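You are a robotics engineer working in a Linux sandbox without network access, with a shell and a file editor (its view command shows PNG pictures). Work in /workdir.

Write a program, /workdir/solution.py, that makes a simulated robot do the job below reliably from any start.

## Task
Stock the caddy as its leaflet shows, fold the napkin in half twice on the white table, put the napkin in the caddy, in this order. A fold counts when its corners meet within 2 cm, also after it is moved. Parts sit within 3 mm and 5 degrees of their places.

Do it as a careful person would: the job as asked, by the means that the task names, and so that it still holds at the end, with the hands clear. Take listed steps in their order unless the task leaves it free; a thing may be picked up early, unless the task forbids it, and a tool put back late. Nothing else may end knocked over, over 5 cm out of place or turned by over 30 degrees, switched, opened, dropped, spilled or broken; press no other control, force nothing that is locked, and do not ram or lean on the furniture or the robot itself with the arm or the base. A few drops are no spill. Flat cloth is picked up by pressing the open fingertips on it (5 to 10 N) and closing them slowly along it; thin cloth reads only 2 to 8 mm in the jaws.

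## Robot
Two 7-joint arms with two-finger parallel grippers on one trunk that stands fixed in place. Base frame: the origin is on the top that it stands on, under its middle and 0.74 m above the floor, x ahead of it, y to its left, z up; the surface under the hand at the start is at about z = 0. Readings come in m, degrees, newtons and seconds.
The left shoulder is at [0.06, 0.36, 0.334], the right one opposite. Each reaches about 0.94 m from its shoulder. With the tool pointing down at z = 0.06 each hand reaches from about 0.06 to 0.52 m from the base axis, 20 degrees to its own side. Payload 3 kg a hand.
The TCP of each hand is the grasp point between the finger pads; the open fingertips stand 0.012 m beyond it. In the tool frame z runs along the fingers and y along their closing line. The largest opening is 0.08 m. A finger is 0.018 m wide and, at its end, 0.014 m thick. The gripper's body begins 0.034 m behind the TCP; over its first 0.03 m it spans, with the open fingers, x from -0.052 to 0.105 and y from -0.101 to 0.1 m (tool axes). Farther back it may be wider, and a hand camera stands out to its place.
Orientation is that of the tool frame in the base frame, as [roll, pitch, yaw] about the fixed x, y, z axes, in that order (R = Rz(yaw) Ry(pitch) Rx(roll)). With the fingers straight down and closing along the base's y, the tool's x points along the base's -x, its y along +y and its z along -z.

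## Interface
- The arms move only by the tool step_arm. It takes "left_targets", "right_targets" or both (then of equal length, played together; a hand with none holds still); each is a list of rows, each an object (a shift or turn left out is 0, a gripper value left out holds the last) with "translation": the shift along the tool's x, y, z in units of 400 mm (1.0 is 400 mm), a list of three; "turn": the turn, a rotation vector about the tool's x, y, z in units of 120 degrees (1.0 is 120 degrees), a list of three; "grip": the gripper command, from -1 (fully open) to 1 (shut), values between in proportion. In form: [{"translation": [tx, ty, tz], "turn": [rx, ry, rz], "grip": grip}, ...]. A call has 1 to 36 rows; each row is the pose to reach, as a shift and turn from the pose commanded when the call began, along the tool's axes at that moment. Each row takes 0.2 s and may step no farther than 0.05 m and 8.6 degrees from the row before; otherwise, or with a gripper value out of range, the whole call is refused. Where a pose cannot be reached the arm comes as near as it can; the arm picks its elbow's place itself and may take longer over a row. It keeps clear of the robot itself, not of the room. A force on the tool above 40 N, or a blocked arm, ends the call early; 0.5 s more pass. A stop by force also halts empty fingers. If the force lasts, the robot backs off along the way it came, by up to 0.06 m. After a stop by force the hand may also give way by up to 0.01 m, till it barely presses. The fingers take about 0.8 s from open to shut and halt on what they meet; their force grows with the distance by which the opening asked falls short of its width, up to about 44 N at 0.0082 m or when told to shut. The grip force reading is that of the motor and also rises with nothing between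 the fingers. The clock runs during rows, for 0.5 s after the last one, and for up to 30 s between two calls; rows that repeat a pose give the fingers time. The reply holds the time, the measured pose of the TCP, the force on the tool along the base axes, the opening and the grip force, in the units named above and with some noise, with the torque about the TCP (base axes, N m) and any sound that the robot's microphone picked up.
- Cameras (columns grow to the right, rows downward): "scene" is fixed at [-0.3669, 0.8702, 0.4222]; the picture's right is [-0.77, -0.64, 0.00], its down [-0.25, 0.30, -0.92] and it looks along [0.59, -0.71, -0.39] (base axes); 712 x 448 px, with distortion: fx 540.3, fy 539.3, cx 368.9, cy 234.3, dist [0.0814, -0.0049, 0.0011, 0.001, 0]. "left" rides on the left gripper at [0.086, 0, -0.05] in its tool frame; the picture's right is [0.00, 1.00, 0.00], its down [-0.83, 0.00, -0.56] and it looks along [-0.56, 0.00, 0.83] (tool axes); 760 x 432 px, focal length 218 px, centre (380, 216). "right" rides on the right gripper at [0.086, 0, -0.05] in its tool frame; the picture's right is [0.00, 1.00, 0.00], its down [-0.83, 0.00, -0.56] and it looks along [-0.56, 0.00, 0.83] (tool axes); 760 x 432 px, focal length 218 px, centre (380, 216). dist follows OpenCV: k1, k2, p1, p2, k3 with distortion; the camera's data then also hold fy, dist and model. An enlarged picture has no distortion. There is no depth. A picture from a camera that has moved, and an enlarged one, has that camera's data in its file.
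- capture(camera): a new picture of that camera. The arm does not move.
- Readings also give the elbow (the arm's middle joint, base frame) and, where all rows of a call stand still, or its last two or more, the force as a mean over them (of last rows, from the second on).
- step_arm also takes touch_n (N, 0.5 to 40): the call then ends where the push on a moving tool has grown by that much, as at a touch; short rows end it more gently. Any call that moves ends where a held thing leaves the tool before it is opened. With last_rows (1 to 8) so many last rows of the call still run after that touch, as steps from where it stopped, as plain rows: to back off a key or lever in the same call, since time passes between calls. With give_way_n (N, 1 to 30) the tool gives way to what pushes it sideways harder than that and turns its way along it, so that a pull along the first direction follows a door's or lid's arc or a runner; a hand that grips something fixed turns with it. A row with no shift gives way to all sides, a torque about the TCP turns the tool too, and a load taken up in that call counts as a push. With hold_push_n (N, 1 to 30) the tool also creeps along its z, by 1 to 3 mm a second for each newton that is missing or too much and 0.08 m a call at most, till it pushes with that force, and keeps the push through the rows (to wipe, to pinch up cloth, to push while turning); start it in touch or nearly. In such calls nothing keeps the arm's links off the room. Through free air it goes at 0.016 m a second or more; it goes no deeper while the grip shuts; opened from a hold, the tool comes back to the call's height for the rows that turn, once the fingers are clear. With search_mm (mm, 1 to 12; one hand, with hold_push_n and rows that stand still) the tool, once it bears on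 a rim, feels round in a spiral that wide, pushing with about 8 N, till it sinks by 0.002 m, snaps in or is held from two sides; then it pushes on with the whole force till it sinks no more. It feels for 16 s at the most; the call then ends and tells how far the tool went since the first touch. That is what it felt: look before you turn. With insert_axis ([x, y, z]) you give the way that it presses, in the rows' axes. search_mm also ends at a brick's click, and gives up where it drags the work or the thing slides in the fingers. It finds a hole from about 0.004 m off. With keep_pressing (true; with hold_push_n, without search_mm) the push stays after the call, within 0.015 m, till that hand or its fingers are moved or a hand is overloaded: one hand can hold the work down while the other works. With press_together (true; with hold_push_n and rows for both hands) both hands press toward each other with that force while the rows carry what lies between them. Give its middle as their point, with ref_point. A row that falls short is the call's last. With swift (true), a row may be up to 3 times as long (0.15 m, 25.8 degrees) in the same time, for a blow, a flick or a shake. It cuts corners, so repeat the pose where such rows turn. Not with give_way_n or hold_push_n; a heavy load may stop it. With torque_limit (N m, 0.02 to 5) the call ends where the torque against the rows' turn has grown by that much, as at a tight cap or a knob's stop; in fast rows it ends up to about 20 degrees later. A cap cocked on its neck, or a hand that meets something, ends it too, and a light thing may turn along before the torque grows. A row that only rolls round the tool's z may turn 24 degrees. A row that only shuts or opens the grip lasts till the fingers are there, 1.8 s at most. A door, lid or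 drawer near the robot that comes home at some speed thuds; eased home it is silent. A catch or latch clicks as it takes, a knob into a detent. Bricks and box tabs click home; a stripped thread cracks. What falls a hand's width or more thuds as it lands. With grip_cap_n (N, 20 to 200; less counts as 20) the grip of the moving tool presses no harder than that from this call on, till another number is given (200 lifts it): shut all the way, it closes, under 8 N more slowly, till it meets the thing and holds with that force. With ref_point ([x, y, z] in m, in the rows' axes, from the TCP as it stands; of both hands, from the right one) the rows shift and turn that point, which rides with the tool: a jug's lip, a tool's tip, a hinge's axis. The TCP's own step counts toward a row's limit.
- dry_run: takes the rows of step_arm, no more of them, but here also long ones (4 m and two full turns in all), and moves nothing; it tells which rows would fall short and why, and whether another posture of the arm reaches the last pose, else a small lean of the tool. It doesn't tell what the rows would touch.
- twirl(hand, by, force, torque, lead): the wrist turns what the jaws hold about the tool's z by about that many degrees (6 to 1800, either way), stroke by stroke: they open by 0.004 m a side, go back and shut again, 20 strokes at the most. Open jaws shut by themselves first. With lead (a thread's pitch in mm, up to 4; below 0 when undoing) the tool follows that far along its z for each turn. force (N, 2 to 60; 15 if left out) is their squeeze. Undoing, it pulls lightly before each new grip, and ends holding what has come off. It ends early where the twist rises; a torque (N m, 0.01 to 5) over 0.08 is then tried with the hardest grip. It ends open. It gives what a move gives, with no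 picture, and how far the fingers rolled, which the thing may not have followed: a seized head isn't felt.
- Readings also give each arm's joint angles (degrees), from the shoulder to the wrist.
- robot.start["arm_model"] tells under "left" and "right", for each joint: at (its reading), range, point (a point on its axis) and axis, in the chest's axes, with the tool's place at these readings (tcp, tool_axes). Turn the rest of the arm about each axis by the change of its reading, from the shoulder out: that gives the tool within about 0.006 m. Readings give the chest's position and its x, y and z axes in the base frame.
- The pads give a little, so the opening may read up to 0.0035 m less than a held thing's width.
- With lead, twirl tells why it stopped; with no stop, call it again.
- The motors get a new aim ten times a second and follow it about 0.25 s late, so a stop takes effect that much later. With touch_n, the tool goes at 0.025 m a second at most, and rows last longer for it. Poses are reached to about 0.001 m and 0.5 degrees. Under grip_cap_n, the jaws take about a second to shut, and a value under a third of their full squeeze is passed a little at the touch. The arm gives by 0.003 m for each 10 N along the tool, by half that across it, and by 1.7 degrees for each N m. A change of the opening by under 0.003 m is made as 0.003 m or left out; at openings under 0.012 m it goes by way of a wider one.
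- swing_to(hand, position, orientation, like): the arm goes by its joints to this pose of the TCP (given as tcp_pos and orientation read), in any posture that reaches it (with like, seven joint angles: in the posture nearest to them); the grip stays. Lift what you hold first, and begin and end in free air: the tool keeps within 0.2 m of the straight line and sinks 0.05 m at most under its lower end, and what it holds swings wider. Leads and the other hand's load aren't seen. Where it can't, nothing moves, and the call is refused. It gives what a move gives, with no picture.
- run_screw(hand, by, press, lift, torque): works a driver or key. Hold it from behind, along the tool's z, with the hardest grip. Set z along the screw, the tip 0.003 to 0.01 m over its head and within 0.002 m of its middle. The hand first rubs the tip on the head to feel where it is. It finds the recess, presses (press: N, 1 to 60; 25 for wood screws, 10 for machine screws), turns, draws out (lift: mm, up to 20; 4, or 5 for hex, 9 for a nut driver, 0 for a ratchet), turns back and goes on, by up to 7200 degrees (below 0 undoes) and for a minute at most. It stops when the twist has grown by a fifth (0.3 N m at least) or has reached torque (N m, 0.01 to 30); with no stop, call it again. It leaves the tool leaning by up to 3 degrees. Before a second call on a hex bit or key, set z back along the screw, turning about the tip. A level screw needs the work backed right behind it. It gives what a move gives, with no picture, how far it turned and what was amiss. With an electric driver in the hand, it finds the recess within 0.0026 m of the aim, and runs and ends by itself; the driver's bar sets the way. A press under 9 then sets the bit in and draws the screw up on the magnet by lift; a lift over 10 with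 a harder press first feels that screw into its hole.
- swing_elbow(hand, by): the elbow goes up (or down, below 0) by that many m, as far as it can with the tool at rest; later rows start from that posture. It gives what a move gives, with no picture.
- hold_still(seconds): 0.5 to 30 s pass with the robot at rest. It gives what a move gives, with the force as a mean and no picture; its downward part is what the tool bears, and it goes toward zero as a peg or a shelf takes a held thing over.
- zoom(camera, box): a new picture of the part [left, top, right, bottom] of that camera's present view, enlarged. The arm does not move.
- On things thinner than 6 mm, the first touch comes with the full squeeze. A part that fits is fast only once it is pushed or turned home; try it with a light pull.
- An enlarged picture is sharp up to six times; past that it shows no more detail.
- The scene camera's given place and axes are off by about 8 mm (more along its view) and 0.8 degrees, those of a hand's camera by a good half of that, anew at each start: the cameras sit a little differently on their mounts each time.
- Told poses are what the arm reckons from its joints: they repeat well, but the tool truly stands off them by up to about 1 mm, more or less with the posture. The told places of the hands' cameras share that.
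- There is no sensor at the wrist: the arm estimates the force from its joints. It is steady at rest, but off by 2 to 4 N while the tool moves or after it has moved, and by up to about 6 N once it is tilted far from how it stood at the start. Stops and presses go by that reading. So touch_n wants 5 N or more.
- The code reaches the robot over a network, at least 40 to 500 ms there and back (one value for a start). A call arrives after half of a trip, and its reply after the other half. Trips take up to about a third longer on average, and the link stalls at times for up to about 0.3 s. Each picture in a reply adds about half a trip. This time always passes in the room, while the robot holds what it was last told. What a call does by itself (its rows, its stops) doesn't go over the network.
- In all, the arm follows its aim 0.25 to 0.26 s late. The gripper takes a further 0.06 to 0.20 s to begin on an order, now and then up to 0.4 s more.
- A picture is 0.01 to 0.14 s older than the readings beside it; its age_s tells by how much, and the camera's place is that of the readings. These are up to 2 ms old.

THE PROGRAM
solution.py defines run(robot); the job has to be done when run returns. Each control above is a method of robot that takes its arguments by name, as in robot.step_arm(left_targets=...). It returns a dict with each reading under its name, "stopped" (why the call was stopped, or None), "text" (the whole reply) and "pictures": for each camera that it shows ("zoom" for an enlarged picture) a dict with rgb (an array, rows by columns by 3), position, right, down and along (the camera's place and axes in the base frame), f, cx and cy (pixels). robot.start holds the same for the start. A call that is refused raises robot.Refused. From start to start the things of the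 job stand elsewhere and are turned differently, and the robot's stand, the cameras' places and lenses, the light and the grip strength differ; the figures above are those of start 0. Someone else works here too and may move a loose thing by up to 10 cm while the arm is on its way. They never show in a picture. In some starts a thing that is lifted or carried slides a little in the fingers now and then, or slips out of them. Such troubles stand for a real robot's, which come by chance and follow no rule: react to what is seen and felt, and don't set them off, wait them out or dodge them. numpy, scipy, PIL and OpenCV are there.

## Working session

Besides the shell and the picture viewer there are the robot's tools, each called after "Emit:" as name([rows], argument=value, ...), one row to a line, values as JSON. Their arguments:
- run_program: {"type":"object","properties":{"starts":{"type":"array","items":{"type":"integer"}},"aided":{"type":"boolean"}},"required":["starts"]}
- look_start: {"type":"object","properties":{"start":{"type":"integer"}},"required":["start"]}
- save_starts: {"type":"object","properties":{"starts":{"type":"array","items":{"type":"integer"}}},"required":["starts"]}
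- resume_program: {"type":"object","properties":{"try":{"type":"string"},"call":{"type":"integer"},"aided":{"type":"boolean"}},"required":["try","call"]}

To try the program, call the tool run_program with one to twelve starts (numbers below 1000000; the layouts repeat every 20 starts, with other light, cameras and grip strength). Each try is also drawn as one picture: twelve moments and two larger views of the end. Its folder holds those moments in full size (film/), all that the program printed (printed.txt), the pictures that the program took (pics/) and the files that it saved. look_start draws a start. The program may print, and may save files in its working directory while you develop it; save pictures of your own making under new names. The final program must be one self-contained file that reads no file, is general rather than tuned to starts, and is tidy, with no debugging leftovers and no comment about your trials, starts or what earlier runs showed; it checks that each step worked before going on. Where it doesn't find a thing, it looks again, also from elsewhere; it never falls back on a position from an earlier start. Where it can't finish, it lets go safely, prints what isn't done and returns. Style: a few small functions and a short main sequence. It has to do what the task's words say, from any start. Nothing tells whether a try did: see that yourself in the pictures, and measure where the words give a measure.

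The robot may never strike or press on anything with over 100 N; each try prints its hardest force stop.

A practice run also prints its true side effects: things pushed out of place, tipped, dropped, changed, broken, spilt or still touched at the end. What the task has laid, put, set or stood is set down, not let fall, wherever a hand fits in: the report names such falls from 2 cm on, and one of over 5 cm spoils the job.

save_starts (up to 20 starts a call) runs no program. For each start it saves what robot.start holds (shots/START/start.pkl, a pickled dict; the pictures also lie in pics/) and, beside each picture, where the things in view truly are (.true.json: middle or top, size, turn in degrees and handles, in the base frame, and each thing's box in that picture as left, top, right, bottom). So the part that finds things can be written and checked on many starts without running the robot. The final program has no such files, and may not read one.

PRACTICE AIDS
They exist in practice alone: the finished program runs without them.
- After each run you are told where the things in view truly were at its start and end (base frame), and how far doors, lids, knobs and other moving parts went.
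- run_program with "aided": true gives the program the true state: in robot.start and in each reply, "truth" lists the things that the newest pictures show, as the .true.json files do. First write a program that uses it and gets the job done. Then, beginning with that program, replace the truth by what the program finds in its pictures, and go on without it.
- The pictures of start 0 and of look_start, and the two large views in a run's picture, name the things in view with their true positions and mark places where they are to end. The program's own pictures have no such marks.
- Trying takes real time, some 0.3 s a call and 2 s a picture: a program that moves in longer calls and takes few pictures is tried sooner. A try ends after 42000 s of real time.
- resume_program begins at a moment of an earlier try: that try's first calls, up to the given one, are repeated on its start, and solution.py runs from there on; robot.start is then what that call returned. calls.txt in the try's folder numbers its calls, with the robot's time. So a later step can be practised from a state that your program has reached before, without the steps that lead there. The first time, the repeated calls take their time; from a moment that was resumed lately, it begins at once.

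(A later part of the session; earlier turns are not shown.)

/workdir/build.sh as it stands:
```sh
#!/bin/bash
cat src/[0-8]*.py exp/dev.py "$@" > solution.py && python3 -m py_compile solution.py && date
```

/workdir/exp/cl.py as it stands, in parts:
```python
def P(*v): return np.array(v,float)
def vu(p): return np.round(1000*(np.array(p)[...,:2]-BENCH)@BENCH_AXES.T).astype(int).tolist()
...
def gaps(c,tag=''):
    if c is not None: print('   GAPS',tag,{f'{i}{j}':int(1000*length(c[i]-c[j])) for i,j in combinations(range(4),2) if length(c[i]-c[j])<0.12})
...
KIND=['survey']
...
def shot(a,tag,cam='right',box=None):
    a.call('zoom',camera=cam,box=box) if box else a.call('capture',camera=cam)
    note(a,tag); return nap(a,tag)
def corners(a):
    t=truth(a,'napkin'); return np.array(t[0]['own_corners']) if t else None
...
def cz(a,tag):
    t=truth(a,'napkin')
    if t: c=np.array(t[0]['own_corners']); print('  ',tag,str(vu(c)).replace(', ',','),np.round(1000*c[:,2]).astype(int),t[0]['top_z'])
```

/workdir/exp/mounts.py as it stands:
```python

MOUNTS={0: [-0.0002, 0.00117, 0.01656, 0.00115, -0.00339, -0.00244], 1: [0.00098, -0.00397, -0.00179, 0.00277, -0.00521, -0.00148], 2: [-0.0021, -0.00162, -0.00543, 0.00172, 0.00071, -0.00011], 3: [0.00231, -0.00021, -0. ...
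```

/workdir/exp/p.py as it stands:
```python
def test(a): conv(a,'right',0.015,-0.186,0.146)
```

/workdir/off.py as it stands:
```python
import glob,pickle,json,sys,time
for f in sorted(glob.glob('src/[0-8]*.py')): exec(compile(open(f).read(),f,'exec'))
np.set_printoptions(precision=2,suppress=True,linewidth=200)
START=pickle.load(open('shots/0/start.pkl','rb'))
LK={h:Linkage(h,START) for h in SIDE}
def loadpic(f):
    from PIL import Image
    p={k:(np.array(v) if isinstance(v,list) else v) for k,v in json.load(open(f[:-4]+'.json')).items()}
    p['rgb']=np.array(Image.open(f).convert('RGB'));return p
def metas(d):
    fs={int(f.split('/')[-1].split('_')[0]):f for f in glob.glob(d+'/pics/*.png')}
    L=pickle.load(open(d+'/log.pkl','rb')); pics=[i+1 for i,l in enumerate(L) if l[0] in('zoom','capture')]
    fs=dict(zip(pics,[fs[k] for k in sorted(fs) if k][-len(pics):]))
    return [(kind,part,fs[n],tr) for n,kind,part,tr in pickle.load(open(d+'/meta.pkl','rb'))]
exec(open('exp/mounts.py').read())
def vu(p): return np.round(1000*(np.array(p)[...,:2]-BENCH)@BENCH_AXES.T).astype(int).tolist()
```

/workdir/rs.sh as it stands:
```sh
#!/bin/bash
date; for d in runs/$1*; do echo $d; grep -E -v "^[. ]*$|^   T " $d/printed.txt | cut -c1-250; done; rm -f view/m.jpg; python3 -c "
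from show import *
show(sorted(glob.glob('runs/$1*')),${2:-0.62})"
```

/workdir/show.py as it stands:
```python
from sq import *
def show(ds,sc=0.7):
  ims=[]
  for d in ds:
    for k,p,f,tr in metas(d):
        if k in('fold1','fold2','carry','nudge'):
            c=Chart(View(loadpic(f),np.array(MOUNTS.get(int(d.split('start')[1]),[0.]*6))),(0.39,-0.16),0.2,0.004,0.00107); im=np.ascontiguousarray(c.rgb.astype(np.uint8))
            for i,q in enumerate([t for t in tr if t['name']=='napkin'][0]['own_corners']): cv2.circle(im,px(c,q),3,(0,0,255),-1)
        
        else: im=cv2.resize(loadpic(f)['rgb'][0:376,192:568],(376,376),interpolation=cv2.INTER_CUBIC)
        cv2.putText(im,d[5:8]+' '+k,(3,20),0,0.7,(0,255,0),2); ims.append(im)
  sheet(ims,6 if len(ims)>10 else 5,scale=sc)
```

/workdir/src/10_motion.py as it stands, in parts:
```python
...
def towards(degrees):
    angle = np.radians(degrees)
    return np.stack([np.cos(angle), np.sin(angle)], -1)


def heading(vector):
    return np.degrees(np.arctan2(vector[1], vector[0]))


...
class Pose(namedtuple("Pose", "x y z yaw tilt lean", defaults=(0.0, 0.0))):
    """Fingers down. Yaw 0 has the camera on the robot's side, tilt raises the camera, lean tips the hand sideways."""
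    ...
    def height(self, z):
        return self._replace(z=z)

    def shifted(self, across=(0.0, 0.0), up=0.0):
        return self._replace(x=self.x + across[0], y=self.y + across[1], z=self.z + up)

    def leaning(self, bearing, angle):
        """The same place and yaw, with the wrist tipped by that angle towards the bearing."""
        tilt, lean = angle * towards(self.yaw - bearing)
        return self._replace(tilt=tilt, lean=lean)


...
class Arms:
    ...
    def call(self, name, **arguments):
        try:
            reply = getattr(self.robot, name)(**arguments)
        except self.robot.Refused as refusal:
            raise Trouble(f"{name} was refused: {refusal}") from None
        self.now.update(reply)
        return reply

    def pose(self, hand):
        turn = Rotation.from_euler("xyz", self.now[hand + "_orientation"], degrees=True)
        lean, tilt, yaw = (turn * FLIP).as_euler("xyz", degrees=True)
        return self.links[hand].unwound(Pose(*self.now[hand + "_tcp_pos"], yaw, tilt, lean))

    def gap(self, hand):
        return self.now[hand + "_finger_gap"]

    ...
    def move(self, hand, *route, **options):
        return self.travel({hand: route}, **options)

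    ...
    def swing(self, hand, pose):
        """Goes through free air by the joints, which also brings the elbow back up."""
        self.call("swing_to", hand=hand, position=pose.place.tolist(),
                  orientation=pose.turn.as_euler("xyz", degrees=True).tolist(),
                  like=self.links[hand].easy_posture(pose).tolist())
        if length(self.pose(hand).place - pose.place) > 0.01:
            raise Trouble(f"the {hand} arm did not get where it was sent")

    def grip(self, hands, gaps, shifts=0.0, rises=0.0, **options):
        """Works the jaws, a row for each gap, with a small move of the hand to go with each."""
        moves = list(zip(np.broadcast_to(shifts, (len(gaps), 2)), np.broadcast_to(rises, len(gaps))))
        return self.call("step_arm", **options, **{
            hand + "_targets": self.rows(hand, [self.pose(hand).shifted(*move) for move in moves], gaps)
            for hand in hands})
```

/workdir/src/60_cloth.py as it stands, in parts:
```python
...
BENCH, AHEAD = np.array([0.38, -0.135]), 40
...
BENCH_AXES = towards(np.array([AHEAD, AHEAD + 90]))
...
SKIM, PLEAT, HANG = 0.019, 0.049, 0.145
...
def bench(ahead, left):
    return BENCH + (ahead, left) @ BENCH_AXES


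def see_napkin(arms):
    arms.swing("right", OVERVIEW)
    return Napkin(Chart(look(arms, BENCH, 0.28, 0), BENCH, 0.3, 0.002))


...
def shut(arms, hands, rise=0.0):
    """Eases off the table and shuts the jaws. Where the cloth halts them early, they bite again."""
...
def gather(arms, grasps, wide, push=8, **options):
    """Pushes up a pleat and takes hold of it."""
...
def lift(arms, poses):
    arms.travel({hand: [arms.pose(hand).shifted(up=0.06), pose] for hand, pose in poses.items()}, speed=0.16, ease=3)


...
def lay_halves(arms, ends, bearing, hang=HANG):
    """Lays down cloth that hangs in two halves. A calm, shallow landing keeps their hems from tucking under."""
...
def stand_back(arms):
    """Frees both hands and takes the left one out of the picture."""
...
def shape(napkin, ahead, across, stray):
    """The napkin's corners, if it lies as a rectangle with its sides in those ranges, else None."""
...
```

Emit:
resume_program(try="038_start1", call=79, aided=true)

```text
start 1: the program ran to its end; ended at 196 s after 18 calls; force stops 0; side effects: none; picture: runs/060_start1/film.png
truly, at the start (base frame, m): white salt shaker middle [0.402, -0.447, 0.04], turned 90.0 degrees; black pepper shaker middle [0.402, -0.52, 0.04], turned 90.0 degrees; hot sauce bottle middle [0.402, -0.593, 0.064], turned -90.0 degrees; honey pot middle [0.328, -0.56, 0.031], turned 90.0 degrees; honey pot lid middle [0.328, -0.48, 0.021], turned 90.0 degrees; steel shaker cap middle [0.254, -0.447, 0.014], turned 90.0 degrees; steel shaker cap middle [0.254, -0.52, 0.014], turned 90.0 degrees; black sauce cap middle [0.254, -0.593, 0.015], turned 90.0 degrees; napkin middle [0.411, -0.239, 0.024], its own corners [[0.364, -0.354, 0.004], [0.411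, -0.261, 0.001], [0.502, -0.132, 0.001], [0.342, -0.228, 0.006]], 22% lying open; white table top [0.365, -0.085, 0.0], turned -90.0 degrees; caddy top [0.328, -0.52, 0.006], turned -90.0 degrees; wooden table caddy middle [0.357, -0.52, 0.011], turned -90.0 degrees; leaflet middle [0.632, 0.268, 0.133], turned -95.0 degrees
truly, at the end (base frame, m): white salt shaker middle [0.402, -0.447, 0.04], turned 90.0 degrees; black pepper shaker middle [0.402, -0.52, 0.04], turned 90.0 degrees; hot sauce bottle middle [0.402, -0.593, 0.064], turned -90.0 degrees; honey pot middle [0.328, -0.56, 0.031], turned 90.0 degrees; honey pot lid middle [0.328, -0.48, 0.021], turned 90.0 degrees; steel shaker cap middle [0.254, -0.447, 0.014], turned 90.0 degrees; steel shaker cap middle [0.254, -0.52, 0.014], turned 90.0 degrees; black sauce cap middle [0.254, -0.593, 0.015], turned 90.0 degrees; napkin middle [0.337, -0.085, 0.006], its own corners [[0.315, 0.035, 0.006], [0.353, 0.014, 0.003], [0.341, 0.02, 0.001], [0.359, -0.035, 0.031]], 27% lying open; white table top [0.365, -0.085, 0.0], turned -90.0 degrees; caddy top [0.328, -0.52, 0.006], turned -90.0 degrees; blue shorts middle [0.334, 0.352, 0.04], its own corners (two of the hem, then the upper outer ends) [[0.391, 0.168, 0.034], [0.407, 0.186, 0.042], [0.487, 0.3, 0.033], [0.487, 0.289, 0.042]], the middle of its top edge [0.495, 0.48, 0.048], 33% lying open; folded beige shorts middle [0.346, 0.325, 0.024], turned -89.0 degrees; folded grey shorts middle [0.338, 0.322, 0.008], turned -91.0 degrees; leaflet middle [0.632, 0.268, 0.133], turned -95.0 degrees; wooden table caddy middle [0.357, -0.52, 0.011], turned -90.0 degrees
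```

```bash
cd /workdir && ./rs.sh 060 0.8
```

```text
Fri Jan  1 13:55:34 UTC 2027
runs/060_start1
   reshut [('right', 0.0123, 1.5)]
   pinch ('right', [16, -146], 40, 0, 0.0027, 20) 183
   edge [[46,-156],[76,132],[70,144],[48,-172]] [46  3  1  1] 0.046
   top [[53,-38],[75,131],[70,144],[34,-57]] [155   3   1 119] 0.157
   down [[56,81],[75,131],[70,144],[45,67]] [37  3  1  5] 0.043
   swept [[59,172],[75,131],[70,144],[48,90]] [ 8  3  1 31] 0.033
   GAPS 2 {'01': 43, '02': 30, '03': 86, '12': 13, '13': 56, '23': 65}
   end [[59,172],[75,131],[70,144],[48,90]] [ 6  3  1 31] 0.031
   shape [170, 200, 172, 134] [3, 7, 17, 1] 19 dg -41
real 168.6181297302246 13:55:11
```

View /workdir/view/m.jpg

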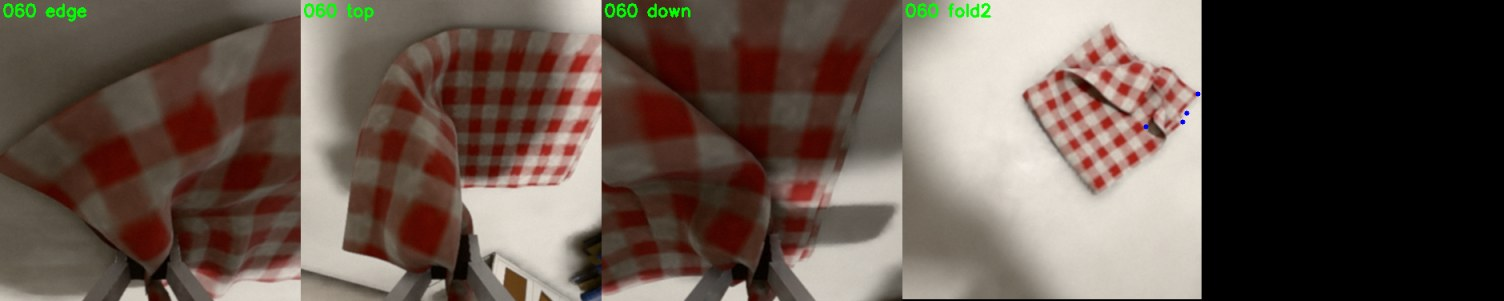

